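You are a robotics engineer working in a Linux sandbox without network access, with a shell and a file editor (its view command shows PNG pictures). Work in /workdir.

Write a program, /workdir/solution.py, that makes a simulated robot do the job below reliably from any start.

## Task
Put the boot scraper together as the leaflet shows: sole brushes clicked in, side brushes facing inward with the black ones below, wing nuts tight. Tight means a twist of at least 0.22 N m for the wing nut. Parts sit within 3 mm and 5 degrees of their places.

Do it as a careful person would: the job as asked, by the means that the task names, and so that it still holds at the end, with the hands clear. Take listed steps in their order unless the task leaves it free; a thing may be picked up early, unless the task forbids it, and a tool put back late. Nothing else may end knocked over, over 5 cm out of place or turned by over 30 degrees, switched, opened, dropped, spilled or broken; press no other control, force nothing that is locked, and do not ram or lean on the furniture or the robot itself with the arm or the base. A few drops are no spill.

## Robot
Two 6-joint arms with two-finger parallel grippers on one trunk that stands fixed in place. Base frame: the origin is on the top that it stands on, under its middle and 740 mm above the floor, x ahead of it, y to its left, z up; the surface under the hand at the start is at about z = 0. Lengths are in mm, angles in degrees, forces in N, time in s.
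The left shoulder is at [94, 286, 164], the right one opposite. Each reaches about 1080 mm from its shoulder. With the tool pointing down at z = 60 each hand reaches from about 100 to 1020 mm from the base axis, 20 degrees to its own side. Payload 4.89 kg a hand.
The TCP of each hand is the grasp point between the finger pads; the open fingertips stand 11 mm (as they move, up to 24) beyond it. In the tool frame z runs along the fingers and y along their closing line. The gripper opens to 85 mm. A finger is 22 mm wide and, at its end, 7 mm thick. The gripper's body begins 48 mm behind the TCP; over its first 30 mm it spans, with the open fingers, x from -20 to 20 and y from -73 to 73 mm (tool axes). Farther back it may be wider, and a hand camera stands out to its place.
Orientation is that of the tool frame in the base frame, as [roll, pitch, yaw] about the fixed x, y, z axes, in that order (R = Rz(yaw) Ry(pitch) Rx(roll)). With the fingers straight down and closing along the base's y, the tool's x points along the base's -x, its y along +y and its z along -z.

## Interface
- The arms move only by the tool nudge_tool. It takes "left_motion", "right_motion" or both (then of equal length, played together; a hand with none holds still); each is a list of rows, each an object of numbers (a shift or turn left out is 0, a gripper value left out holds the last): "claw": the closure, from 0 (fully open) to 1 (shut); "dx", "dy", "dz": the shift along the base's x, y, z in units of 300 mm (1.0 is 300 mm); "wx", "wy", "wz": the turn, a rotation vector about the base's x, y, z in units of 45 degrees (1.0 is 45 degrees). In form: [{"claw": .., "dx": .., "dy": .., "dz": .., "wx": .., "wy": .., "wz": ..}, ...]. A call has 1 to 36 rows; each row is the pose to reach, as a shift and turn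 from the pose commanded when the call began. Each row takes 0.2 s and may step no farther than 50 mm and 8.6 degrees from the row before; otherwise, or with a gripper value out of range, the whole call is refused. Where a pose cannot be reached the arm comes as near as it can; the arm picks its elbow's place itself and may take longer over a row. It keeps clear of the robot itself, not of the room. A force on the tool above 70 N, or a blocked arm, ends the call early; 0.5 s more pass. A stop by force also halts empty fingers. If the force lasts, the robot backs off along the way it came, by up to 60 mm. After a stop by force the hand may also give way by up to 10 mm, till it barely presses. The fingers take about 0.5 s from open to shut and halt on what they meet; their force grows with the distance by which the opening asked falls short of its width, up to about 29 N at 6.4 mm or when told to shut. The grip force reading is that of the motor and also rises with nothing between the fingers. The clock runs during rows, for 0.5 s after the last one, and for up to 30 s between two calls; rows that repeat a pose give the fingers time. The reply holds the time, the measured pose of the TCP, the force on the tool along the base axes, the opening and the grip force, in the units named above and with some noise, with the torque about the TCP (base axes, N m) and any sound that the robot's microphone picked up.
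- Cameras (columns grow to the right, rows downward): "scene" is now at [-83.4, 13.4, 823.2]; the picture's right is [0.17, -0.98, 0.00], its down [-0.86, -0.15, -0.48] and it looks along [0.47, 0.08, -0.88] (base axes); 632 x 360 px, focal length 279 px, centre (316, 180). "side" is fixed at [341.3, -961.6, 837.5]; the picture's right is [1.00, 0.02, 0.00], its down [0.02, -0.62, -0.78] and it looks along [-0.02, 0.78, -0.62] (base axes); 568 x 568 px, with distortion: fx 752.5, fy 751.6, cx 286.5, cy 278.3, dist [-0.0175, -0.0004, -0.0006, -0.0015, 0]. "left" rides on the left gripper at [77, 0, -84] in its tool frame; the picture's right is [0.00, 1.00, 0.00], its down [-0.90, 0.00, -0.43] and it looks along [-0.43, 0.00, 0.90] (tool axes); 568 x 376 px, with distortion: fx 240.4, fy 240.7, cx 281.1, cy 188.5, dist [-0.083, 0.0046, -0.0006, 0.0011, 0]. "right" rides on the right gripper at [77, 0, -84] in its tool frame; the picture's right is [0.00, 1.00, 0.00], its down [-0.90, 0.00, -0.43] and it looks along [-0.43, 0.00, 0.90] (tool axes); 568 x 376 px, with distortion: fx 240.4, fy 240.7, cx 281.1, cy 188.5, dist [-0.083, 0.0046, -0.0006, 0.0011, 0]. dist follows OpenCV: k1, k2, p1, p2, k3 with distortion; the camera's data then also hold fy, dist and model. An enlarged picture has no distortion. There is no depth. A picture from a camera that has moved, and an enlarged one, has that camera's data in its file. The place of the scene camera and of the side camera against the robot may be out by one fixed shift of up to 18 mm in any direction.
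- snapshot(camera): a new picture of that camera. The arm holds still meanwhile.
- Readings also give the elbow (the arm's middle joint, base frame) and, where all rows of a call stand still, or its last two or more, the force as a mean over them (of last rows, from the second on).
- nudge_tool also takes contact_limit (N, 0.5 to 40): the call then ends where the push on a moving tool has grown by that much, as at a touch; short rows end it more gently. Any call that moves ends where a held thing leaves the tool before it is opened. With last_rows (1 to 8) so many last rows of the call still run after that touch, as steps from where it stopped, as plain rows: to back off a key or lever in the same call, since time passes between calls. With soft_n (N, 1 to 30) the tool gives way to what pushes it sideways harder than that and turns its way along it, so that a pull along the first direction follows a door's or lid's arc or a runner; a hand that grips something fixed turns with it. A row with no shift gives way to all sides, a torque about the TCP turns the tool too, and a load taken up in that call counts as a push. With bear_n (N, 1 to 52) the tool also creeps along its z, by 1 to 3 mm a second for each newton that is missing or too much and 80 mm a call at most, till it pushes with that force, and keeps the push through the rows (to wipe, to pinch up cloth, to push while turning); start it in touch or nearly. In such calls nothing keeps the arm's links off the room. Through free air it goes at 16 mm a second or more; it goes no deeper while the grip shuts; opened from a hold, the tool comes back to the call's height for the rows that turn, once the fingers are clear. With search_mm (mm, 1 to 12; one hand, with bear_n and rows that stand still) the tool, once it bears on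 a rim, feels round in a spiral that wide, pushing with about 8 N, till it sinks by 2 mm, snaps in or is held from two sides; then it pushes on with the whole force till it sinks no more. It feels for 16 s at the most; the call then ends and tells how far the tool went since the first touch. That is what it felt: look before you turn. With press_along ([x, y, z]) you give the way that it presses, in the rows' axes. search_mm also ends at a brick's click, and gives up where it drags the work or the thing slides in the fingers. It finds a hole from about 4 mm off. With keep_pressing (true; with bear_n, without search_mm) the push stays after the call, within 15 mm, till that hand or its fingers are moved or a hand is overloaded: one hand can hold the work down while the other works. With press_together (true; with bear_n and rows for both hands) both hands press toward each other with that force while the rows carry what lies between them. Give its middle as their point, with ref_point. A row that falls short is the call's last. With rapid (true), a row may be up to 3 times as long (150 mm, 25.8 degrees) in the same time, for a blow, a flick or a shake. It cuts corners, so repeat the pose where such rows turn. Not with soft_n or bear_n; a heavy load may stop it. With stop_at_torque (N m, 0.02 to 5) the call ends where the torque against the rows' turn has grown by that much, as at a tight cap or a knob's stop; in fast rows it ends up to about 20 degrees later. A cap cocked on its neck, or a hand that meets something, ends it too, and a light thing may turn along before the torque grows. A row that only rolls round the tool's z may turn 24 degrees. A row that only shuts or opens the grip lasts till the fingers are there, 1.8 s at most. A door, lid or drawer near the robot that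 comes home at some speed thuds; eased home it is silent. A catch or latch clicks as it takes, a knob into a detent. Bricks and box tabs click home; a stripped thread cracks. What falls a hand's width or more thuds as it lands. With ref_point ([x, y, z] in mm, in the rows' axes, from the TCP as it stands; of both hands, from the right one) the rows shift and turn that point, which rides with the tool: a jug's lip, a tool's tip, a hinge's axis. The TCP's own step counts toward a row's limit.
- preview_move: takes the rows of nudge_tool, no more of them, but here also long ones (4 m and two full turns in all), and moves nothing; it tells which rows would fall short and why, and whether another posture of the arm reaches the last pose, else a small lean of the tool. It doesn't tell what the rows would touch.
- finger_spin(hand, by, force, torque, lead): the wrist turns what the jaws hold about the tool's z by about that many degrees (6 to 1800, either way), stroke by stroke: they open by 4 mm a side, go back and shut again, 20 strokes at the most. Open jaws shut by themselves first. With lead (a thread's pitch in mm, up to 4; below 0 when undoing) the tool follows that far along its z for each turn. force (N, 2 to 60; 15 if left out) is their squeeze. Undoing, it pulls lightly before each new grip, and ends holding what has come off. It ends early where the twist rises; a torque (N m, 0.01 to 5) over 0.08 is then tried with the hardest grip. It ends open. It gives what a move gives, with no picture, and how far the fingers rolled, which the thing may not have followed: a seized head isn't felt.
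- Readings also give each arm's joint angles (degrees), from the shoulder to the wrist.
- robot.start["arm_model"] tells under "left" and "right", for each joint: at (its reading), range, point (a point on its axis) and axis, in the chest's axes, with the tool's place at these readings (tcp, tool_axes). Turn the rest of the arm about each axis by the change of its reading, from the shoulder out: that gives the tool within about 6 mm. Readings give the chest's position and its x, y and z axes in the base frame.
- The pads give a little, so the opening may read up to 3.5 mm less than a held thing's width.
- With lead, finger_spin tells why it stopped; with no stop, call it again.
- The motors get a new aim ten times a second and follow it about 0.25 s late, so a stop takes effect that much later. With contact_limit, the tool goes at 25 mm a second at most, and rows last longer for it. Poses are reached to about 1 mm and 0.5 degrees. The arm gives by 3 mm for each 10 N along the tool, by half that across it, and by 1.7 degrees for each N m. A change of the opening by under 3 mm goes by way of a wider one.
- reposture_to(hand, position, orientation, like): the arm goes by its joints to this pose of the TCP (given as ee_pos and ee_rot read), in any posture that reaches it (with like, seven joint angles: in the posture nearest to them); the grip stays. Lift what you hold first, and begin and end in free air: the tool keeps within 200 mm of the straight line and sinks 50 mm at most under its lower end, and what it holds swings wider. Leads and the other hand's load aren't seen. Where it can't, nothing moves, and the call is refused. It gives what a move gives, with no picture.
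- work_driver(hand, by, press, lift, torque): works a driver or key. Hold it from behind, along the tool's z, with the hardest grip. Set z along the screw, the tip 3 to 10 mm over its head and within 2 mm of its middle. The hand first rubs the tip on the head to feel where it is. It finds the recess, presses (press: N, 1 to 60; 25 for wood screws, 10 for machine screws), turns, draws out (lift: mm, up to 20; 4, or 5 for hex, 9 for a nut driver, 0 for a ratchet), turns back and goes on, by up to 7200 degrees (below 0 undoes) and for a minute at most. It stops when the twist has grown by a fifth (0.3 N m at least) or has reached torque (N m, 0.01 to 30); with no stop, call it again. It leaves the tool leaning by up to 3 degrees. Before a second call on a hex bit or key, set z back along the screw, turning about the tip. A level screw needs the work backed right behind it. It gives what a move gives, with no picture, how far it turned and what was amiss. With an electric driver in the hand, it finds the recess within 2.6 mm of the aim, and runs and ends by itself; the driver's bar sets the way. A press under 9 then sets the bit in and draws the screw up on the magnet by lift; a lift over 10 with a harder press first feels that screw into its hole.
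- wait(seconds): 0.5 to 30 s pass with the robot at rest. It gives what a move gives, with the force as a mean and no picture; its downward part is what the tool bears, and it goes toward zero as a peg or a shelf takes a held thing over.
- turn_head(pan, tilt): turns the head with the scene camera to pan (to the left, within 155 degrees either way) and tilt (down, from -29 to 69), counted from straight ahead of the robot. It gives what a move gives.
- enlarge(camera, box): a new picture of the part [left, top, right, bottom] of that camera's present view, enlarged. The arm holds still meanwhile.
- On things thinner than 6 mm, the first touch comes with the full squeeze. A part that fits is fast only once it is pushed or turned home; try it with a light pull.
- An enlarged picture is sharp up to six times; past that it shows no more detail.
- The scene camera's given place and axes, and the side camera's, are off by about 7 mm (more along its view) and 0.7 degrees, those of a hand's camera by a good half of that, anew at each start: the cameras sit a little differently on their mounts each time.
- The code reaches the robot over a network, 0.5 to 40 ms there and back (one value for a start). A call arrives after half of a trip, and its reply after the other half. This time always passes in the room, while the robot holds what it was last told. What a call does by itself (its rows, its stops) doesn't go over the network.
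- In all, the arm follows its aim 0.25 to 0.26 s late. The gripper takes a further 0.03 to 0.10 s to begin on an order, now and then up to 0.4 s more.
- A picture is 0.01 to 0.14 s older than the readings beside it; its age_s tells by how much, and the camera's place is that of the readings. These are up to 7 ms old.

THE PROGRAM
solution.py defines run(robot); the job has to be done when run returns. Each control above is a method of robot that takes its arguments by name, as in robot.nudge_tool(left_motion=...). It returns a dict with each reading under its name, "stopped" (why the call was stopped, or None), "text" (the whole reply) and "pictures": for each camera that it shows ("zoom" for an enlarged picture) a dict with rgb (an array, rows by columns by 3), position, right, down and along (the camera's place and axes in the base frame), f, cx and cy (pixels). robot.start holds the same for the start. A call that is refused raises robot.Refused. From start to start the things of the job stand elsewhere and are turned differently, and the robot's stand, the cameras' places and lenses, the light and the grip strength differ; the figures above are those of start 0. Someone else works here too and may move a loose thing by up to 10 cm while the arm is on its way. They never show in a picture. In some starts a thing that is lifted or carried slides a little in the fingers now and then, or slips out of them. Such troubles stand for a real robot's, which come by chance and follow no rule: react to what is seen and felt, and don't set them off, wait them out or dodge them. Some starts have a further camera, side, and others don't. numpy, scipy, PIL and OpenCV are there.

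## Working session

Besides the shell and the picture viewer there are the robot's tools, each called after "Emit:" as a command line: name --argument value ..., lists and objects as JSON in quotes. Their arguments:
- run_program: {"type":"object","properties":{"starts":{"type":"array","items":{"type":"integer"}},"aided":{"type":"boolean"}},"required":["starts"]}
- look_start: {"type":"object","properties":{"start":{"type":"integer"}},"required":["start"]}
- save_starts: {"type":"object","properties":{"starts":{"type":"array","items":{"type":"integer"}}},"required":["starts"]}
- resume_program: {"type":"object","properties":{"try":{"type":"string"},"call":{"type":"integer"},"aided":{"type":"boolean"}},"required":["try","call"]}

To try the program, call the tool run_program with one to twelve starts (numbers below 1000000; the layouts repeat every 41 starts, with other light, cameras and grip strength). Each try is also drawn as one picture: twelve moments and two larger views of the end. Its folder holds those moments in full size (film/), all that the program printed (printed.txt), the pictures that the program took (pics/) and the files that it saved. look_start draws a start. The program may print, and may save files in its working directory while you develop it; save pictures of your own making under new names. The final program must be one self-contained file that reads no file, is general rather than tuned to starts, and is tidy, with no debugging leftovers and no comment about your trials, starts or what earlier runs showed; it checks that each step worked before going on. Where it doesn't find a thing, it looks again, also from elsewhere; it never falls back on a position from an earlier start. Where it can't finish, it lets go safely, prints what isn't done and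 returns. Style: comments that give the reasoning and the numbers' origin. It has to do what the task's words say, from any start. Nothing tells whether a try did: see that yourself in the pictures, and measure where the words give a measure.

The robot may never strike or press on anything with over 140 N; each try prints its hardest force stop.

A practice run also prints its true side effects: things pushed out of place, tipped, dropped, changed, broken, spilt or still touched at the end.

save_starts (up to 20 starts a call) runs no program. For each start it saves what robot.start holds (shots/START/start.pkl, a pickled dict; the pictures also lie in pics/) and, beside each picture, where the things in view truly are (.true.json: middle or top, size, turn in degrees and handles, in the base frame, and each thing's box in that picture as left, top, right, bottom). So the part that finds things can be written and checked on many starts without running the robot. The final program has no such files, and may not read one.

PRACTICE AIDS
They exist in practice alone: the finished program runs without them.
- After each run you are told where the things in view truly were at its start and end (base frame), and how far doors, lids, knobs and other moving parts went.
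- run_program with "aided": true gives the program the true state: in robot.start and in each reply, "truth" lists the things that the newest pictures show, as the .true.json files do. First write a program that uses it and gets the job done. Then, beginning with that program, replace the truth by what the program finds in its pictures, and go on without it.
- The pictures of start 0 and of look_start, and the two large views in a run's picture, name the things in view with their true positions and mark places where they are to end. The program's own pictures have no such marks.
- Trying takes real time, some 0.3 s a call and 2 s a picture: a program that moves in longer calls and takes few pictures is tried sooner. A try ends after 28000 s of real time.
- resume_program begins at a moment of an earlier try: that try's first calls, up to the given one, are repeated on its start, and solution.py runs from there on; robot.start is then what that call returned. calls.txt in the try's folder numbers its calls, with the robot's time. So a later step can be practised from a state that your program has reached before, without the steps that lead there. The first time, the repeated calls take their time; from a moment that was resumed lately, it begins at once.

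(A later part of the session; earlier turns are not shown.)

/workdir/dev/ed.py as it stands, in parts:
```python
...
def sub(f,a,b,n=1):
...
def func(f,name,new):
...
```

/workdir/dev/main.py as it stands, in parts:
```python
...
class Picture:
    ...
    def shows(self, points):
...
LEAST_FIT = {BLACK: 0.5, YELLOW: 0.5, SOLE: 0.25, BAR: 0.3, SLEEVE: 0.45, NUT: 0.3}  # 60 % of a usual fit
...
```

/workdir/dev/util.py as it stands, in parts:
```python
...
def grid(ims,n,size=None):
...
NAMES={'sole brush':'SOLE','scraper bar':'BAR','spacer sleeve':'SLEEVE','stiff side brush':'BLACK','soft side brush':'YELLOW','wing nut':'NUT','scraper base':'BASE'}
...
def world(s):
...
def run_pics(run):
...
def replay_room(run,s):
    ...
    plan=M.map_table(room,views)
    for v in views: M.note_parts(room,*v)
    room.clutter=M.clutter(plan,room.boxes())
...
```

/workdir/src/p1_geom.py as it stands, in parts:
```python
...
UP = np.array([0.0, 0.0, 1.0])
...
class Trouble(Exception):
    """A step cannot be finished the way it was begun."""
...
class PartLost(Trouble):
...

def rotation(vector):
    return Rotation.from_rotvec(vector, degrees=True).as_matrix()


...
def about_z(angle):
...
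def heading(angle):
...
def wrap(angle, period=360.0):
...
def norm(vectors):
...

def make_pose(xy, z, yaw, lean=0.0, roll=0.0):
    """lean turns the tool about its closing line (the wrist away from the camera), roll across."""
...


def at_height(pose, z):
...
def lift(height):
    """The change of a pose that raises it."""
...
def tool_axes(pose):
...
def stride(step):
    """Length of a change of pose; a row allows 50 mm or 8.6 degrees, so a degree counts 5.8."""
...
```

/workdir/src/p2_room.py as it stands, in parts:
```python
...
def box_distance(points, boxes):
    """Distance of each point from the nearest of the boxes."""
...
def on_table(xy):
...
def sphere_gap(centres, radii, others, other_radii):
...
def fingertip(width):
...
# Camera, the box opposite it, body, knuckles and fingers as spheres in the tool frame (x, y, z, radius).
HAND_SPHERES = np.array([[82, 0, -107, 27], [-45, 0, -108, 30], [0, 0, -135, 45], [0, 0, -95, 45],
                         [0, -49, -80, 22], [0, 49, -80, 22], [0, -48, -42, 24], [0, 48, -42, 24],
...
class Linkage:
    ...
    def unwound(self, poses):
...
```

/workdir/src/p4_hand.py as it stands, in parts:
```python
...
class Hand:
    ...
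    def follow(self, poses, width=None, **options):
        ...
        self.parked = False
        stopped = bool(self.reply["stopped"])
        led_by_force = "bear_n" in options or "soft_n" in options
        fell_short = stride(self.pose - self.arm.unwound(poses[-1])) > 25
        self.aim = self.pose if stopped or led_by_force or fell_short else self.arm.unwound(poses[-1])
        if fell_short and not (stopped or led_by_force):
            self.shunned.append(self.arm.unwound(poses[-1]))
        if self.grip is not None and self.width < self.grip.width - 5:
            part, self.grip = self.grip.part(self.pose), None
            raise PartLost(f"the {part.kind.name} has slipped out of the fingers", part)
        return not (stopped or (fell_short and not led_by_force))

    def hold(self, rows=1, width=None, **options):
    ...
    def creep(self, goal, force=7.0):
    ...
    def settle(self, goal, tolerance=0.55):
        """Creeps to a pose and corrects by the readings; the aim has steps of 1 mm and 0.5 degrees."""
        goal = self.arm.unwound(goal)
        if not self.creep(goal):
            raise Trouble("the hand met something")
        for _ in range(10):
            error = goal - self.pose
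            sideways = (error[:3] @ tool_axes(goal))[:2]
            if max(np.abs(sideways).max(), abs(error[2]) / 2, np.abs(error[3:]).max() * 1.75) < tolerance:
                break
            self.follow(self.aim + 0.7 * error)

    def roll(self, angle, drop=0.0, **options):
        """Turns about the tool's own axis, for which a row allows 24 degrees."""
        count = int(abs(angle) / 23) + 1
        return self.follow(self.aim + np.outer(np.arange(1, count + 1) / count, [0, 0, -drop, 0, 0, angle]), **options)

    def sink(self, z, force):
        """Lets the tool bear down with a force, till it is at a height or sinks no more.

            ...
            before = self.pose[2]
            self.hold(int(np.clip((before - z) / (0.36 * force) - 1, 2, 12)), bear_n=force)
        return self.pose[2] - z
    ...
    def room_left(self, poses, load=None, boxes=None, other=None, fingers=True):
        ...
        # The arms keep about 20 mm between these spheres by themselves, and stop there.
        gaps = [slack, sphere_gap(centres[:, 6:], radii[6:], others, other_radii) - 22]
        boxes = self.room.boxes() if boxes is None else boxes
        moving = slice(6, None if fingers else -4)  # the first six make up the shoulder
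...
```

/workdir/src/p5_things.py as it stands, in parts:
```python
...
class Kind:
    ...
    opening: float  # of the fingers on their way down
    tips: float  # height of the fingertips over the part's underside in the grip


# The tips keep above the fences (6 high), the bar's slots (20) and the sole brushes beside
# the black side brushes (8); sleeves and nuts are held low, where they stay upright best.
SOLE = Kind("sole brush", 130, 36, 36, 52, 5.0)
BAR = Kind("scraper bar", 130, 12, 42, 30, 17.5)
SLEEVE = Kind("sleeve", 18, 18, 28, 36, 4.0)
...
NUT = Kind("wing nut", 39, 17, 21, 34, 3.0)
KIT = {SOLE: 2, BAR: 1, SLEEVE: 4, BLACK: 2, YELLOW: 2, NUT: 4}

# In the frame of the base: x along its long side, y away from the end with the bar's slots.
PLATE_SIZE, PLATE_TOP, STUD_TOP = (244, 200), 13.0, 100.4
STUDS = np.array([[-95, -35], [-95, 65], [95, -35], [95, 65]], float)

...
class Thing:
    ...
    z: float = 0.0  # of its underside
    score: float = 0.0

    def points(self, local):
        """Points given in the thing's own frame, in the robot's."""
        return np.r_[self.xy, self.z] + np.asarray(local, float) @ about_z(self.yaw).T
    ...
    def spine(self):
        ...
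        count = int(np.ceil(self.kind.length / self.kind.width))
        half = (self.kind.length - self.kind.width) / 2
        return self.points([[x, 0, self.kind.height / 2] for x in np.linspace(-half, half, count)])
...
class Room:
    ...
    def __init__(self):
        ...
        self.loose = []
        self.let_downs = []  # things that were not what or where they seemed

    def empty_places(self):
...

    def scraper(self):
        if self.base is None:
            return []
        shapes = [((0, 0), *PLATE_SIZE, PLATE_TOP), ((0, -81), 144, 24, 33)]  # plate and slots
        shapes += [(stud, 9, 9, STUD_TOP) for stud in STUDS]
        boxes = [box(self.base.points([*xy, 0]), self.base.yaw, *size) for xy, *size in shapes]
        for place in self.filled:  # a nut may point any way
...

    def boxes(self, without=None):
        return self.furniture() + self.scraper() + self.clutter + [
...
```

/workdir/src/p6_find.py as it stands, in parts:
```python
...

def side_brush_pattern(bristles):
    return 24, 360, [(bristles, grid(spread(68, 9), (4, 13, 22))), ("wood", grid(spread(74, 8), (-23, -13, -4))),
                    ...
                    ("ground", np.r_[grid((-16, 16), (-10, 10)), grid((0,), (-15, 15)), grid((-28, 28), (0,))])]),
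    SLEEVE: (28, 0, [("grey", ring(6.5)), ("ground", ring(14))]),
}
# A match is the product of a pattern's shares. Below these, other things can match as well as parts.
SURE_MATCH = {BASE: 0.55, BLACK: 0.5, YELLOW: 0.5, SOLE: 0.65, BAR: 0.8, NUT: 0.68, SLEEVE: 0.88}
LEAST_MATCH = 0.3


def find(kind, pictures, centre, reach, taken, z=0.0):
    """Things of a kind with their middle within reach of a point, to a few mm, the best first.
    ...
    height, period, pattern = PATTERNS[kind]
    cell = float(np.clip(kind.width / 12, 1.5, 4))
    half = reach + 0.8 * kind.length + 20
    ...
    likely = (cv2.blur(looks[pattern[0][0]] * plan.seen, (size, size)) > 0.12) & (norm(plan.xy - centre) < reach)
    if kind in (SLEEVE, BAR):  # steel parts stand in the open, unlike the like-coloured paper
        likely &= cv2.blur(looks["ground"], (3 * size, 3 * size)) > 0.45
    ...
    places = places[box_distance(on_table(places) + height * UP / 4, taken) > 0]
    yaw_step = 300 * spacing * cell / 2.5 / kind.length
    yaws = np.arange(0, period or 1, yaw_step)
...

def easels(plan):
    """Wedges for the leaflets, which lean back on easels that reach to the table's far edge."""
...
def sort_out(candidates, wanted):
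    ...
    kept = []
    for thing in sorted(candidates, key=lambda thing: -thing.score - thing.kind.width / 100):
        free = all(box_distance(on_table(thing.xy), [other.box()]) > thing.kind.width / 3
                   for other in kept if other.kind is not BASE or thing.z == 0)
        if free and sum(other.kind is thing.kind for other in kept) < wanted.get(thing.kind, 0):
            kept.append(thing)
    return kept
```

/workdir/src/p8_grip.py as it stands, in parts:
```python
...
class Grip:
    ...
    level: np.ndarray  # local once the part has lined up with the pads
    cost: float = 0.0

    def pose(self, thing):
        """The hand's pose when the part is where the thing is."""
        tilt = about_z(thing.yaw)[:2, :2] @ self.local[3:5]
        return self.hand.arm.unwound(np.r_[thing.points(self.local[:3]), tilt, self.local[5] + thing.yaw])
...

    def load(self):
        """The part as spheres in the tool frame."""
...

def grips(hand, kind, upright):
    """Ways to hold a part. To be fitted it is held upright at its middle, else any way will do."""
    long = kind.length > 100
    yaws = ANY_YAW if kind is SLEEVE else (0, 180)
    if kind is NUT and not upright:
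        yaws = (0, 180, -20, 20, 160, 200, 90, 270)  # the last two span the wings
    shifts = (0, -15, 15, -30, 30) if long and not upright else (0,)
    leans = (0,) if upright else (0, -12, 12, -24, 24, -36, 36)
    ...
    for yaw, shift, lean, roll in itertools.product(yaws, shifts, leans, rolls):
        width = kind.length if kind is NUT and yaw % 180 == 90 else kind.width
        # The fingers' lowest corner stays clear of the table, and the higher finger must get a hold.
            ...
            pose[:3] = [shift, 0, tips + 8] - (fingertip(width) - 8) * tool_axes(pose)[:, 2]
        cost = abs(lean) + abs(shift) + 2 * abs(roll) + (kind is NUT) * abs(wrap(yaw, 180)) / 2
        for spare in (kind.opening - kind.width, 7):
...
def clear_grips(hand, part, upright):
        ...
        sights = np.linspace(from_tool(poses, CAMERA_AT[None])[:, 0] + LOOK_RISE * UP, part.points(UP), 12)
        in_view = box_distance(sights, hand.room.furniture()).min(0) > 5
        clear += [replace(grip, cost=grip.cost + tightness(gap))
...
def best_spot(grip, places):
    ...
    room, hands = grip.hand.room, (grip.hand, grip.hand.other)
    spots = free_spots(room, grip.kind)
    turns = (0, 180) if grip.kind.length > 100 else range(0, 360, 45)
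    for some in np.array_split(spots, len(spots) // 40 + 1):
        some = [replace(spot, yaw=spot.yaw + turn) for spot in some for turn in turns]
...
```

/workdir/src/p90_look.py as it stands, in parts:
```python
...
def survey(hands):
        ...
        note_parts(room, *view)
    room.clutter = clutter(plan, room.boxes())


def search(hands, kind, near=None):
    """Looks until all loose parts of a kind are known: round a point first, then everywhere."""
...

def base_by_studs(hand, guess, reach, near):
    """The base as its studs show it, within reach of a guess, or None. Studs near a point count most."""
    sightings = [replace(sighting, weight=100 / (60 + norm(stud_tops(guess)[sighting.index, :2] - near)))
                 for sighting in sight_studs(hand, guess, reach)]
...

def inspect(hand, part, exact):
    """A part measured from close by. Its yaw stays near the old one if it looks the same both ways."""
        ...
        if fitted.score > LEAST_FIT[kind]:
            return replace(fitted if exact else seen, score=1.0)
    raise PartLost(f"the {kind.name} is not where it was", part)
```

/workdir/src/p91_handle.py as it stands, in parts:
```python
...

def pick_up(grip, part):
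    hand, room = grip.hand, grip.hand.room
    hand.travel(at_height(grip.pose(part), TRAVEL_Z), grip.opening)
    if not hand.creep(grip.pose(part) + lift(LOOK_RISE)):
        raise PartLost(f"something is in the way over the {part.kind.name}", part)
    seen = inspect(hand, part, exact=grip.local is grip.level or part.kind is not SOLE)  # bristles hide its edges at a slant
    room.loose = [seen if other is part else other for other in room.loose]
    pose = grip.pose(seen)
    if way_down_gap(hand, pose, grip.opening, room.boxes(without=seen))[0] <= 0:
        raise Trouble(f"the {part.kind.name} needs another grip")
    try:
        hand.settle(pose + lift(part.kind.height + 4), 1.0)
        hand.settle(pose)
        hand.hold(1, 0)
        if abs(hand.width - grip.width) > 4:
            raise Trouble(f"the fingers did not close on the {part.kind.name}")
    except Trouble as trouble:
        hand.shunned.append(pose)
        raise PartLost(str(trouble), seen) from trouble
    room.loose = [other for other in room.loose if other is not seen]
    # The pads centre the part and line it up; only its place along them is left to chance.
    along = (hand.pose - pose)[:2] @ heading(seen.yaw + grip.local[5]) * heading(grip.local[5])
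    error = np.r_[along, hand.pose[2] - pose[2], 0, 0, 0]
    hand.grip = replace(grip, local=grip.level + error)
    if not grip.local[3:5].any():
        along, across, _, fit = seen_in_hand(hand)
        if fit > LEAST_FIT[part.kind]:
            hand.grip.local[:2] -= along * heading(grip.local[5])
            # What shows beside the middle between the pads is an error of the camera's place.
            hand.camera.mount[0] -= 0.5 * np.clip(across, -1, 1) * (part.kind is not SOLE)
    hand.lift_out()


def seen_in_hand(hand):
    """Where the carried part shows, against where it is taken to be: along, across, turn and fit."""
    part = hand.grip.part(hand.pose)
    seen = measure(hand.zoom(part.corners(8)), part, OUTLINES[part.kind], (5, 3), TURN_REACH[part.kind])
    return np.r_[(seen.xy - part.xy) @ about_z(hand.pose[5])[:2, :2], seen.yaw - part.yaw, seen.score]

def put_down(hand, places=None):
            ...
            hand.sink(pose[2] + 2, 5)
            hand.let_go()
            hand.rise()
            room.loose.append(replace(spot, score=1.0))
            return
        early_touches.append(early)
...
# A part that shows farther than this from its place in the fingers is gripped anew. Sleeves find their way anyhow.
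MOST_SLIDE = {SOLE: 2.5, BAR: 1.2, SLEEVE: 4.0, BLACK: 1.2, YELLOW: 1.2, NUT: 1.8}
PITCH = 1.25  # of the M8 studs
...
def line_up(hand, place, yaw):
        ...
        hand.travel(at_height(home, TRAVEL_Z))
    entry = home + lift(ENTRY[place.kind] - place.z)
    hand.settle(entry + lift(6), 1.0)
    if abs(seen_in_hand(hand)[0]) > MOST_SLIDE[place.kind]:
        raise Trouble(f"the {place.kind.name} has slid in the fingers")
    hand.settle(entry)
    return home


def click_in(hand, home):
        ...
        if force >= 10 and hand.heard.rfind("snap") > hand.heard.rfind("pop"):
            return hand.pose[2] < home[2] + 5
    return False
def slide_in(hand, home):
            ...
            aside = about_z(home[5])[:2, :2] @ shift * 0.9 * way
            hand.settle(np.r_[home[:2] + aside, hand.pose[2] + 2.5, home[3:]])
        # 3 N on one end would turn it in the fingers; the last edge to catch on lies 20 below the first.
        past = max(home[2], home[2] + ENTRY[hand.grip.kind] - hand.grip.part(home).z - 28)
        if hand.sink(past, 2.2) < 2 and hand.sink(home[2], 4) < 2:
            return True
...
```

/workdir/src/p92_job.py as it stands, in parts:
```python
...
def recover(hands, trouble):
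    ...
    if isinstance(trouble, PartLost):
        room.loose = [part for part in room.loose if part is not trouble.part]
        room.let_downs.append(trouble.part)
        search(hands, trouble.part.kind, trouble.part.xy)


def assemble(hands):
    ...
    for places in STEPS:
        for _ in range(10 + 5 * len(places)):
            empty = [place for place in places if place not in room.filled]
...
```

```bash
cd /workdir/dev; cp -r ../src ../src_020; cat > e1.py <<'E'
from ed import *
# ---- hand
sub('p2_room.py','[[82, 0, -107, 27]','[[82, 0, -107, 30]')
sub('p4_hand.py','''        stopped = bool(self.reply["stopped"])
        led_by_force = "bear_n" in options or "soft_n" in options
        fell_short = stride(self.pose - self.arm.unwound(poses[-1])) > 25
        self.aim = self.pose if stopped or led_by_force or fell_short else self.arm.unwound(poses[-1])
        if fell_short and not (stopped or led_by_force):
            self.shunned.append(self.arm.unwound(poses[-1]))
        if self.grip is not None and self.width < self.grip.width - 5:
            part, self.grip = self.grip.part(self.pose), None
            raise PartLost(f"the {part.kind.name} has slipped out of the fingers", part)
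        return not (stopped or (fell_short and not led_by_force))
''','''        stopped, goal = bool(self.reply["stopped"]), self.arm.unwound(poses[-1])
        if "bear_n" in options:  # the tool has crept down, and a search has led it sideways too
            goal = self.pose if "search_mm" in options else at_height(goal, self.pose[2])
        if not stopped and stride(self.pose - goal) > 25:
            self.shunned.append(goal)
            stopped = True
        self.aim = self.pose if stopped else goal
        self.check_grip()
        return not stopped

    def check_grip(self):
        grip = self.grip
        if grip is None or self.width > grip.width - 5:
            return
        self.grip = None
        self.hold(3)  # time for empty fingers to shut
        if self.width < 2:
            raise PartLost(f"the {grip.kind.name} has slipped out of the fingers", grip.part(self.pose))
        self.grip = replace(grip, width=self.width, askew=True)
        raise Trouble(f"the {grip.kind.name} has turned in the fingers")
''')
sub('p4_hand.py','''        """Creeps to a pose and corrects by the readings; the aim has steps of 1 mm and 0.5 degrees."""
        goal = self.arm.unwound(goal)
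        if not self.creep(goal):
            raise Trouble("the hand met something")
        for _ in range(10):
            error = goal - self.pose
            sideways = (error[:3] @ tool_axes(goal))[:2]
            if max(np.abs(sideways).max(), abs(error[2]) / 2, np.abs(error[3:]).max() * 1.75) < tolerance:
                break
            self.follow(self.aim + 0.7 * error)
''','''        if not self.creep(goal):
            raise Trouble("the hand met something")
        self.correct(goal, tolerance)

    def correct(self, goal, tolerance=0.55):
        """The aim has steps of 1 mm and 0.5 degrees; this mends it by the readings, but not against a push."""
        goal = self.arm.unwound(goal)
        for _ in range(10):
            error = goal - self.pose
            worst = max(np.abs((error[:3] @ tool_axes(goal))[:2]).max(), abs(error[2]) / 2,
                        np.abs(error[3:]).max() * 1.75)
            if worst < tolerance or norm(self.force[:2]) > 4:
                break
            self.follow(self.aim + 0.7 * error)
''')
sub('p4_hand.py','''2, 12)), bear_n=force)''','''2, 12)), bear_n=force, press_along=[0, 0, -1])''')
sub('p4_hand.py','''        gaps = [slack, sphere_gap(centres[:, 6:], radii[6:], others, other_radii) - 22]
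''','''        gaps = [slack, sphere_gap(centres[:, 6:], radii[6:], others, other_radii) - 22,
                (centres[:, 6:-4, 2] - radii[6:-4]).min(1)]  # the table
''')
# ---- things
sub('p5_things.py','''    tips: float  # height of the fingertips over the part's underside in the grip
''','''    tips: float  # height of the fingertips over the part's underside in the grip
    tipped_from: "Kind" = None

    @property
    def standing(self):
        return self.tipped_from or self
''')
sub('p5_things.py','''KIT = {SOLE: 2, BAR: 1, SLEEVE: 4, BLACK: 2, YELLOW: 2, NUT: 4}
''','''KIT = {SOLE: 2, BAR: 1, SLEEVE: 4, BLACK: 2, YELLOW: 2, NUT: 4}
# A part that has fallen may lie tipped over about its length, with its top to the left.
LYING = {kind: Kind(kind.name, kind.length, kind.height, kind.width, kind.height + 16, kind.tips, kind)
         for kind in (SOLE, SLEEVE, NUT)}
''')
sub('p5_things.py','''    score: float = 0.0

''','''    score: float = 0.0
    astray: bool = False  # it may lie tipped over, or on the scraper

''')
sub('p5_things.py','half = (self.kind.length - self.kind.width) / 2','half = max(self.kind.length - self.kind.width, 0) / 2')
sub('p5_things.py','''        self.let_downs = []  # things that were not what or where they seemed
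''','''        self.foreign = np.zeros((0, 2))  # places that other things covered from the start
        self.let_downs = []  # things that were not what or where they seemed

    def missing(self, kind):
        return KIT[kind] - sum(place.kind is kind for place in self.filled)

    def exchange(self, part, *others):
        self.loose = [other for other in self.loose if other is not part] + list(others)
''')
sub('p5_things.py','''    def scraper(self):
        if self.base is None:
            return []
        shapes = [((0, 0), *PLATE_SIZE, PLATE_TOP), ((0, -81), 144, 24, 33)]  # plate and slots
        shapes += [(stud, 9, 9, STUD_TOP) for stud in STUDS]
''','''    def scraper(self, studs=STUDS):
        if self.base is None:
            return []
        shapes = [((0, 0), *PLATE_SIZE, PLATE_TOP), ((0, -81), 144, 24, 33),  # plate, slots, fences
                  ((-31, 21), 44, 138, 19), ((31, 21), 44, 138, 19)]
        shapes += [(stud, 9, 9, STUD_TOP) for stud in studs]
''')
sub('p5_things.py','''    def boxes(self, without=None):''','''    def support(self, part):
        """How high a part lies whose two halves each rest on the highest thing under them."""
        points = on_table(part.points(np.outer(np.linspace(-0.45, 0.45, 8), [part.kind.length, 0, 0]))[:, :2])
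        tops = [shape[6] * (box_distance(points, [shape]) < part.kind.width / 3) for shape in self.scraper(())]
        return np.reshape(np.max(tops, 0), (2, -1)).max(1).mean()

    def boxes(self, without=None):''')
# ---- find
sub('p6_find.py','''    SLEEVE: (28, 0, [("grey", ring(6.5)), ("ground", ring(14))]),
''','''    SLEEVE: (28, 0, [("grey", ring(6.5)), ("ground", ring(14))]),
    LYING[SOLE]: (30, 360, [("wood", grid(spread(60, 8), (-15, -10, -5))), ("red", grid(spread(55, 9), (3, 9, 15))),
                            ("gap", frame(74, 26, 4))]),
    LYING[SLEEVE]: (9, 180, [("grey", grid((-6, 0, 6), spread(11.5, 5))), ("ground", grid((-13, 13), spread(11, 3))),
                             ("ground", grid((-5, 5), (-19, 19)))]),
    LYING[NUT]: (7, 360, [("golden", grid((-5, 0, 5), (-9, -4))), ("golden", both_sides((11, -1), (14, 3), (17, 5), (15, 7))),
                          ("ground", both_sides((3, 8), (14, -9), (19, -4), (24, 5), (15, 14), (4, -17)))]),
''')
sub('p6_find.py','''def side_brush_pattern(''','''def both_sides(*points):
    return np.r_[points, np.multiply(points, (-1, 1))]


def side_brush_pattern(''')
sub('p6_find.py','''NUT: 0.68, SLEEVE: 0.88}''','''NUT: 0.68, SLEEVE: 0.88,
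              LYING[SOLE]: 0.6, LYING[SLEEVE]: 0.85, LYING[NUT]: 0.65}''')
sub('p6_find.py','cell = float(np.clip(kind.width / 12, 1.5, 4))','cell = float(np.clip(kind.standing.width / 12, 1.5, 4))')
sub('p6_find.py','if kind in (SLEEVE, BAR):','if kind.standing in (SLEEVE, BAR):')
sub('p6_find.py','/ 2.5 / kind.length','/ 2.5 / max(kind.length, kind.width)')
sub('p6_find.py','''def easels(''','''def find_astray(room, kind, pictures, centre, reach):
    """Parts of a kind that may have fallen: standing or lying, on the table or on the scraper."""
    tops = {PLATE_TOP} | {place.z + place.kind.height for place in room.filled if place.kind in (SOLE, BLACK, YELLOW)}
    levels = [0, *tops] if norm(centre - room.base.xy) < reach + 160 else [0]
    fitted = [place.on(room.base).box(kind.length if kind is NUT else None) for place in room.filled if place.kind is kind]
    found = []
    for variant, z in itertools.product({kind, LYING.get(kind, kind)}, levels):
        for part in find(variant, pictures, centre, reach, room.furniture(), z):
            part.z, part.astray = room.support(part), True
            known = any(box_distance(on_table(part.spine()[:, :2]), [shape]).max() < 5 for shape in fitted)
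            if abs(part.z - z) < 20 and not known:
                found.append(part)
    return found


def easels(''')
sub('p6_find.py','''        free = all(box_distance(on_table(thing.xy), [other.box()]) > thing.kind.width / 3
                   for other in kept if other.kind is not BASE or thing.z == 0)
        if free and sum(other.kind is thing.kind for other in kept) < wanted.get(thing.kind, 0):
''','''        kind = thing.kind.standing
        free = all(box_distance(on_table(thing.xy), [other.box()]) > kind.width / 3 for other in kept)
        if free and sum(other.kind.standing is kind for other in kept) < wanted(kind):
''')
sub('p6_find.py','-thing.score - thing.kind.width / 100','-thing.score - thing.kind.standing.width / 100')
# ---- grips
sub('p8_grip.py','''    cost: float = 0.0

''','''    cost: float = 0.0
    askew: bool = False  # the part may not be the way up that it is taken to be
    righted: "Grip" = None  # the same grip once the hand has turned a lying part up

''')
sub('p8_grip.py','''def grips(hand, kind, upright):
    """Ways to hold a part. To be fitted it is held upright at its middle, else any way will do."""
    long = kind.length > 100
    yaws = ANY_YAW if kind is SLEEVE else (0, 180)
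    if kind is NUT and not upright:
        yaws = (0, 180, -20, 20, 160, 200, 90, 270)  # the last two span the wings
''','''# How a lying part is turned up about its length. A point of the pads (beside their middle, back from
# their tips) holds a point of the part, given by its y and z before and after. The hand has a yaw, and
# a tilt before and after that keeps its camera and its fingers' corners just clear of the table.
# A sole's weight is in its wood, so 48 degrees let it fall onto that. A nut lies 90 to 122 degrees
# from upright, is taken by the tips of its wings, and comes to stand from 24 degrees.
RIGHTING = {SOLE: ((0, 0), (0, 22), (14, 28), [(0, 0, 48), (180, 0, 48)]),
            SLEEVE: ((6.5, 6), (5, 9), (0, 19), [(270, -40, 50), (90, -50, 40)]),
            NUT: ((9, 3), (5, 4), (4, 18.5), [(270, -43, 55), (90, -55, 43)])}


def righting_grips(hand, kind):
    (beside, back), before, after, turns = RIGHTING[kind.standing]
    width = kind.width if kind.standing is SOLE else kind.length
    pad = [0, beside, back - fingertip(width)]
    for yaw, *tilts in turns:
        first, last = (np.r_[np.r_[0, point] - rotation([tilt, 0, 0]) @ pad, tilt, 0, yaw]
                       for point, tilt in zip((before, after), tilts))
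        righted = Grip(hand, kind.standing, last, width + 8, width, last, askew=True)
        yield Grip(hand, kind, first, width + 16, width, first, -100, righted=righted)


def grips(hand, kind, upright):
    """Ways to hold a part. To be fitted it is held upright at its middle, else any way will do.

    For a lying part, the ways that turn it up count as upright.
    """
    if kind.tipped_from:
        yield from righting_grips(hand, kind)
        if upright:
            return
    long = kind.length > 100
    yaws = ANY_YAW if kind is SLEEVE else (0, 180) if long or upright else (0, 180, 90, 270)
    if kind is NUT and not upright:
        yaws += (-20, 20, 160, 200)
''')
sub('p8_grip.py','width = kind.length if kind is NUT and yaw % 180 == 90 else kind.width','width = kind.length if yaw % 180 == 90 else kind.width')
sub('p8_grip.py','(kind is NUT) * abs(wrap(yaw, 180)) / 2','(kind.standing is NUT) * abs(wrap(yaw, 180)) / 2')
sub('p8_grip.py','in_view = box_distance(sights, hand.room.furniture()).min(0) > 5','in_view = part.astray | (box_distance(sights, hand.room.furniture()).min(0) > 5)')
sub('p8_grip.py','''    spots = free_spots(room, grip.kind)
''','''    spots = free_spots(room, grip.kind)
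    places = None if grip.kind.tipped_from else places
''')
# ---- look
func('p90_look.py','note_parts','''
def note_parts(room, xy, pictures, lost=None):
    """Brings the list of loose parts up to date with a view. One of the kind lost may lie anyhow."""
    seen = [part for kind in KIT for part in find(kind, pictures, xy, LOOK_RADIUS, room.furniture() + room.scraper())]
    if lost is not None:
        known = [part.xy for part in room.loose if part.score > SURE_MATCH[part.kind] and not part.astray]
        seen = [part for part in seen if part.kind is not lost or near(part.xy, known, 14)]
        seen += [part for part in find_astray(room, lost, pictures, xy, LOOK_RADIUS) if not near(part.xy, known, 14)]
    for part in seen:
        part.score *= 0.7 ** (near(part.xy, [other.xy for other in room.let_downs], 12) + (near(part.xy, room.foreign, 6) > 0))
    for part in room.loose:  # one that ought to show and does not gives way to the next that is found
        if norm(part.xy - xy) < 150 and pictures[0].shows(part.corners()).all():
            part.score *= 1 if near(part.xy, [other.xy for other in seen], 12) else 0.6
    room.loose = sort_out(seen + room.loose, room.missing)
    sure = [part.xy for part in room.loose if part.score > SURE_MATCH[part.kind] and not part.astray]
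    room.clutter = [shape for shape in room.clutter if not sure or box_distance(on_table(np.array(sure)), [shape]).min() > 0]
''')
sub('p1_geom.py','''def make_pose(''','''def near(xy, points, reach):
    """How many of the points lie within reach of a point."""
    return int((norm(np.reshape(points, (-1, 2)) - xy) < reach).sum())


def make_pose(''')
sub('p90_look.py','''    room.clutter = clutter(plan, room.boxes())
''','''    room.clutter = clutter(plan, room.boxes())
    covered = plan.xy[plan.seen & (surfaces(plan)["table"] < 0.2)]
    room.foreign = covered[box_distance(on_table(covered), room.scraper() + [part.box() for part in room.loose]) > 25]
''')
func('p90_look.py','search','''
def search(hands, kind, around=None):
    """Looks until all loose parts of a kind are known: round a point first, then everywhere."""
    room = hands[0].room
    points = [] if around is None else [around, *(around + ring(120, 3))]
    points += stations(room, 50 * heading(110 * room.searches))
    room.searches += 1
    for view in looks(hands, points):
        note_parts(room, *view, kind)
        if sum(part.kind.standing is kind and part.score > 0.8 * SURE_MATCH[part.kind] for part in room.loose) >= room.missing(kind):
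            return


def look_closely(hands, part):
    """How a part that has gone astray lies, as it shows from straight above."""
    room, target = hands[0].room, part.points(part.kind.height / 2 * UP)
    views = [(*view, hand) for hand in hands if (view := hand.viewpoint(target, 220))]
    for pose, _, hand in sorted(views, key=lambda view: view[1] + 5 * view[2].parked):
        if hand.route(hand.aim, pose):
            hand.travel(pose)
            picture = hand.zoom(target + on_table(ring(part.kind.length / 2 + 50)))
            found = sort_out(find_astray(room, part.kind.standing, [picture], part.xy, 30), lambda kind: 1)
            # Among the scraper's parts, less of the ground shows round it.
            if found and found[0].score > (0.5 if found[0].z else 0.8) * SURE_MATCH[found[0].kind]:
                return replace(found[0], astray=bool(found[0].z or found[0].kind.tipped_from))
    raise PartMissing(f"the {part.kind.name} is not where it seemed to be", part)
''')
sub('p5_things.py','''        self.let_downs = []''','''        self.searches = 0
        self.let_downs = []''')
sub('p90_look.py','raise PartLost(f"the {kind.name} is not where it was", part)','raise PartMissing(f"the {kind.name} is not where it was", part)')
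sub('p90_look.py','''def base_by_studs(hand, guess, reach, near):''','''def base_by_studs(hand, guess, reach, point):''')
sub('p90_look.py','[sighting.index, :2] - near)','[sighting.index, :2] - point)')
sub('p1_geom.py','''def rotation(vector):''','''class PartMissing(PartLost):
    """A closer look does not show the part."""


def rotation(vector):''')
# ---- handle
func('p91_handle.py','pick_up','''
def pick_up(grip, part):
    hand, room = grip.hand, grip.hand.room
    hand.travel(at_height(grip.pose(part), TRAVEL_Z), grip.opening)
    if not part.astray:  # such a one has just been looked at
        if not hand.creep(grip.pose(part) + lift(LOOK_RISE)):
            hand.shunned.append(hand.pose)
            raise PartLost(f"something is in the way over the {part.kind.name}", part)
        seen = inspect(hand, part)
        room.exchange(part, seen)
        part = seen
    pose = grip.pose(part)
    if way_down_gap(hand, pose, grip.opening, room.boxes(without=part))[0] <= 0:
        raise Trouble(f"the {part.kind.name} needs another grip")
    try:
        hand.settle(pose + lift(part.kind.height + 4), 1.0)
        hand.settle(pose)
        hand.hold(1, 0)
        if abs(hand.width - grip.width) > 4:
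            raise Trouble(f"the fingers did not close on the {part.kind.name}")
    except Trouble as trouble:
        hand.shunned.append(pose)
        raise PartLost(str(trouble), part) from trouble
    room.exchange(part)
    # The pads centre the part and line it up; only its place along them is left to chance.
    along = (hand.pose - pose)[:2] @ heading(part.yaw + grip.local[5]) * heading(grip.local[5])
    hand.grip = replace(grip, local=grip.level + np.r_[along, hand.pose[2] - pose[2], 0, 0, 0], askew=part.astray)
    if not (grip.local[3:5].any() or part.astray or part.kind is SOLE):  # a sole's shadow blurs its ends
        along, across, fit = seen_in_hand(hand)
        if fit > LEAST_FIT[part.kind]:
            hand.grip.shift(along)
            # What shows beside the middle between the pads is an error of the camera's place.
            hand.camera.mount[0] -= 0.5 * np.clip(across, -1, 1)
    hand.lift_out()
    hand.grip = grip.righted or hand.grip
''')
sub('p91_handle.py','along, across, turn and fit."""','along, across, and the fit."""')
sub('p91_handle.py','about_z(hand.pose[5])[:2, :2], seen.yaw - part.yaw, seen.score]','about_z(hand.pose[5])[:2, :2], seen.score]')
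sub('p8_grip.py','''    def load(self):''','''    def shift(self, along):
        """Takes note that the part sits so much farther along the pads."""
        self.local = self.local - np.r_[along * heading(self.local[5]), 0, 0, 0, 0]

    def load(self):''')
sub('p90_look.py','def inspect(hand, part, exact):','def inspect(hand, part):')
sub('p90_look.py','''            return replace(fitted if exact else seen, score=1.0)''','''            aslant = abs(hand.pose[3:5] @ heading(part.yaw)) > 4  # then a sole's bristles hide one of its edges
            return replace(seen if kind is SOLE and aslant else fitted, score=1.0)''')
sub('p91_handle.py','''            hand.let_go()
            hand.rise()
            room.loose.append(replace(spot, score=1.0))
''','''            room.loose.append(replace(spot, score=1.0, astray=hand.grip.askew))
            hand.let_go()
            hand.line(hand.aim - np.r_[20 * tool_axes(hand.aim)[:, 2], 0, 0, 0], step=3)  # a finger may be under it
            hand.rise()
''')
sub('p91_handle.py','''    if abs(seen_in_hand(hand)[0]) > MOST_SLIDE[place.kind]:
        raise Trouble(f"the {place.kind.name} has slid in the fingers")
    hand.settle(entry)
    return home
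''','''    along = seen_in_hand(hand)[0]
    if abs(along) > MOST_SLIDE[place.kind]:
        raise Trouble(f"the {place.kind.name} has slid in the fingers")
    if place.kind is SOLE:  # against the dark plate its end shows well, though by half a mm too short
        hand.grip.shift(along + 0.5)
        home = hand.grip.pose(place.on(room.base, yaw))
    hand.settle(home + entry)
    return home
''')
sub('p91_handle.py','''    entry = home + lift(ENTRY[place.kind] - place.z)
    hand.settle(entry + lift(6), 1.0)
''','''    entry = lift(ENTRY[place.kind] - place.z)
    hand.settle(home + entry + lift(6), 1.0)
''')
sub('p91_handle.py','MOST_SLIDE = {SOLE: 2.5,','MOST_SLIDE = {SOLE: 4.0,')
sub('p91_handle.py','return hand.pose[2] < home[2] + 5','return hand.pose[2] < home[2] + 12  # it may hang lower than it did')
sub('p91_handle.py','''            hand.settle(np.r_[home[:2] + aside, hand.pose[2] + 2.5, home[3:]])
''','''            goal = np.r_[home[:2] + aside, hand.pose[2] + 2.5, home[3:]]
            hand.follow(goal)
            hand.correct(goal)
''')
sub('p91_handle.py','if hand.sink(past, 2.2) < 2 and hand.sink(home[2], 4) < 2:','if hand.sink(past, 2.2) < 3.5 and hand.sink(home[2], 4) < 3.5:')
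open('p91_handle.py','a').write('''

def press_home(hands, part):
    """If a part has fallen onto an empty place of its own, presses it home. Tells if it then has its height."""
    room = hands[0].room
    place = next((place for place in room.empty_places() if place.kind is part.kind is not NUT for yaw in place.yaws
                  if norm(place.on(room.base).xy - part.xy) < 6 and abs(wrap(room.base.yaw + yaw - part.yaw)) < 8), None)
    if place is None:
        return False
    gap, hand, yaw = max(((gap, hand, yaw) for hand in hands for yaw, gap in fitting_gaps(hand, place, room.base).items()
                          if (yaw - place.yaws[0]) % 180 == 0 or place.kind is SLEEVE), key=lambda way: way[0])
    width = 11 if place.kind is SLEEVE else 0  # astride the stud
    holes = [0, -13.5 * (place.kind in (BLACK, YELLOW)), place.kind.height + fingertip(width)]

    def on_top():
        top = place.on(room.base).points(holes)
        return hand.arm.unwound(make_pose(top, top[2], room.base.yaw + yaw))

    locate_base(hand, at_height(on_top(), TRAVEL_Z))
    hand.travel(at_height(on_top(), TRAVEL_Z), width)
    hand.settle(at_height(on_top(), STUD_TOP + 55), 1.0)
    hand.creep(on_top() + lift(8), 3)
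    above = hand.sink(on_top()[2] - 6, 4) - 6
    if abs(above) < 5 and place.kind is SOLE:
        hand.hold(6, bear_n=18)
        above = hand.pose[2] - on_top()[2]
    hand.rise()
    if abs(above) < 3:
        room.exchange(part)
        room.filled.append(place)
    return abs(above) < 3
''')
# ---- job
func('p92_job.py','advance','''
def make_way(hands, parts, places=None):
    """Moves one of the parts to a better spot, or else something that lies in the way of that."""
    neighbours = [other for other in hands[0].room.loose if all(other is not part for part in parts)
                  and box_distance(other.spine(), [part.box() for part in parts]).min() < 70]
    if not (set_aside(hands, parts, places) or set_aside(hands, neighbours)):
        raise PartLost(f"no {parts[0].kind.name} can be got at", parts[0])


def rescue(hands, part):
    """Takes a part that has gone astray one step nearer to standing on the table, or to its place."""
    seen = look_closely(hands, part)
    hands[0].room.exchange(part, seen)
    if seen.astray and not press_home(hands, seen):
        make_way(hands, [seen])


def advance(hands, places):
    """Fits a part at one of the places, or does what has to be done before that."""
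    room, kind = hands[0].room, places[0].kind
    parts = [part for part in room.loose if part.kind is kind]
    strays = [part for part in room.loose if part.astray]
    if strays:
        rescue(hands, max(strays, key=lambda part: part.score))
    elif out_of_reach(hands, room.base, GRIP_GAP if room.filled else 5):
        pull_base(hands)
    elif not parts:
        search(hands, kind)
    elif way := best_fitting(hands, parts, places):
        grip, part, place, yaw = way
        pick_up(grip, part)
        fit(grip.hand, place, yaw)
    else:
        make_way(hands, parts, places)
''')
sub('p92_job.py','''        room.loose = [part for part in room.loose if part is not trouble.part]
        room.let_downs.append(trouble.part)
        search(hands, trouble.part.kind, trouble.part.xy)
''','''        room.exchange(trouble.part)
        if isinstance(trouble, PartMissing):
            room.let_downs.append(trouble.part)
        search(hands, trouble.part.kind.standing, trouble.part.xy)
''')
sub('p92_job.py','range(10 + 5 * len(places))','range(20 + 5 * len(places))')
E
python e1.py && ./build.sh && cat > t21.py <<'E'
from util import *; import main as M, time
np.set_printoptions(precision=1,suppress=True,linewidth=200)
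for r in (1,7,8,10):
    P=run_pics('021_start%d'%r); room,H=world(r)
    for p in P:
        if p.tag=='close':
            t=min(p.meta['truth'],key=lambda t:np.linalg.norm(np.array(t['centre'])[:2]-p.arg[:2]))
            k=getattr(M,NAMES[t['name']])
            if k not in M.LYING: continue
            out=[]
            for v in (k,M.LYING[k]):
                f=M.find(v,[p],np.array(t['centre'][:2]),30,room.furniture())
                out.append('%.2f %s %4.0f'%(f[0].score,f[0].xy-t['centre'][:2],M.wrap(f[0].yaw-t['yaw'],180)) if f else '-')
            ray=p.place-t['centre']; sl=np.degrees(np.arctan2(M.norm(ray[:2]),ray[2]))
            if t.get('tilt',90 if t['centre'][2]<12 else 0)>5 or (len(out[1])>1 and float(out[1][:4])>.55): print(r,p.n,k.name,t.get('tilt'),t['centre'][2],'slant %.0f'%sl,out)
E
python t21.py
```

```text
1 279 sleeve 0 14.0 slant 2 ['1.00 [-0.3 -0.8]   43', '0.56 [-0.5 -1.9]   19']
1 296 sleeve 0 14.0 slant 2 ['1.00 [-1.3  0.1]  -38', '0.56 [-3.  -1.9]  -76']
7 267 sleeve 0 14.0 slant 0 ['1.00 [-0.   0.1]  -49', '0.56 [-0.8 -1.8]  -73']
7 308 sleeve 0 14.0 slant 1 ['1.00 [0.1 0.1]  -62', '0.56 [-0.6  2.1]  -38']
8 126 sole brush 111 21.0 slant 0 ['0.64 [-2.3 18.7]   90', '0.89 [-0.7  3.5]  -89']
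8 211 wing nut 122 7.0 slant 1 ['0.70 [ 1.1 -1.4]   -5', '1.00 [ 0.7 -0.3]   -2']
8 235 wing nut 90 8.0 slant 1 ['0.52 [2.7 2.6]  -36', '1.00 [ 0.7 -0.3]   -1']
8 317 sleeve 0 14.0 slant 1 ['1.00 [-0.4 -0.3]  -68', '0.57 [-1.3 -0.5]   86']
10 133 sole brush 96 18.0 slant 0 ['0.67 [0.4 3.9]  -90', '1.00 [0.7 1.2]  -90']
10 286 sleeve 0 14.0 slant 0 ['1.00 [-0.1  0.1]  -26', '0.56 [-2.1 -0.9]  -90']
10 325 sleeve 0 14.0 slant 10 ['1.00 [0.5 0.3]    7', '0.63 [3.8 3.1]   62']
```

```bash
cd /workdir; ls; wc -l src/*.py; cat dev/build.sh; ls dev; ls runs 2>/dev/null | tail -20
```

```text
data
dev
pics
runs
shots
solution.py
src
src_020
start0
v
   18 src/p0_head.py
   91 src/p1_geom.py
  109 src/p2_room.py
  137 src/p3_picture.py
  306 src/p4_hand.py
  146 src/p5_things.py
  188 src/p6_find.py
  139 src/p7_fit.py
  185 src/p8_grip.py
  226 src/p90_look.py
  283 src/p91_handle.py
   94 src/p92_job.py
 1922 total
#!/bin/bash
# usage: build.sh [tail.py]
cd /workdir/src; cat p[0-9]*.py > /workdir/dev/main.py
cp /workdir/dev/main.py /workdir/solution.py
if [ -n "$1" ]; then cat /workdir/dev/$1 >> /workdir/solution.py; fi
base0.py
base1.py
build.sh
cal.pkl
cal0.pkl
cal1.py
cal2.pkl
cal2.py
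cal3.py
cal6.pkl
e1.py
ed.py
kin.py
main.py
main_old.py
mk_rooms.py
rooms.pkl
spy.py
stats.py
stats2.py
sweep.py
t1.py
t10.py
t11.py
t12.py
t13.py
t14.py
t15.py
t16.py
t17.py
t18.py
t19.py
t2.py
t20.py
t21.py
t22.py
t23.py
t3.py
t4.py
t5.py
t6.py
t7.py
t8.py
t9.py
tail_collect.py
tail_drop.py
tail_log.py
tail_prev.py
util.py
019_start5
019_start7
019_start8
019_start9
020_start11
020_start12
020_start13
020_start14
020_start15
020_start16
020_start17
020_start18
020_start2
020_start3
020_start5
020_start9
021_start1
021_start10
021_start7
021_start8
```

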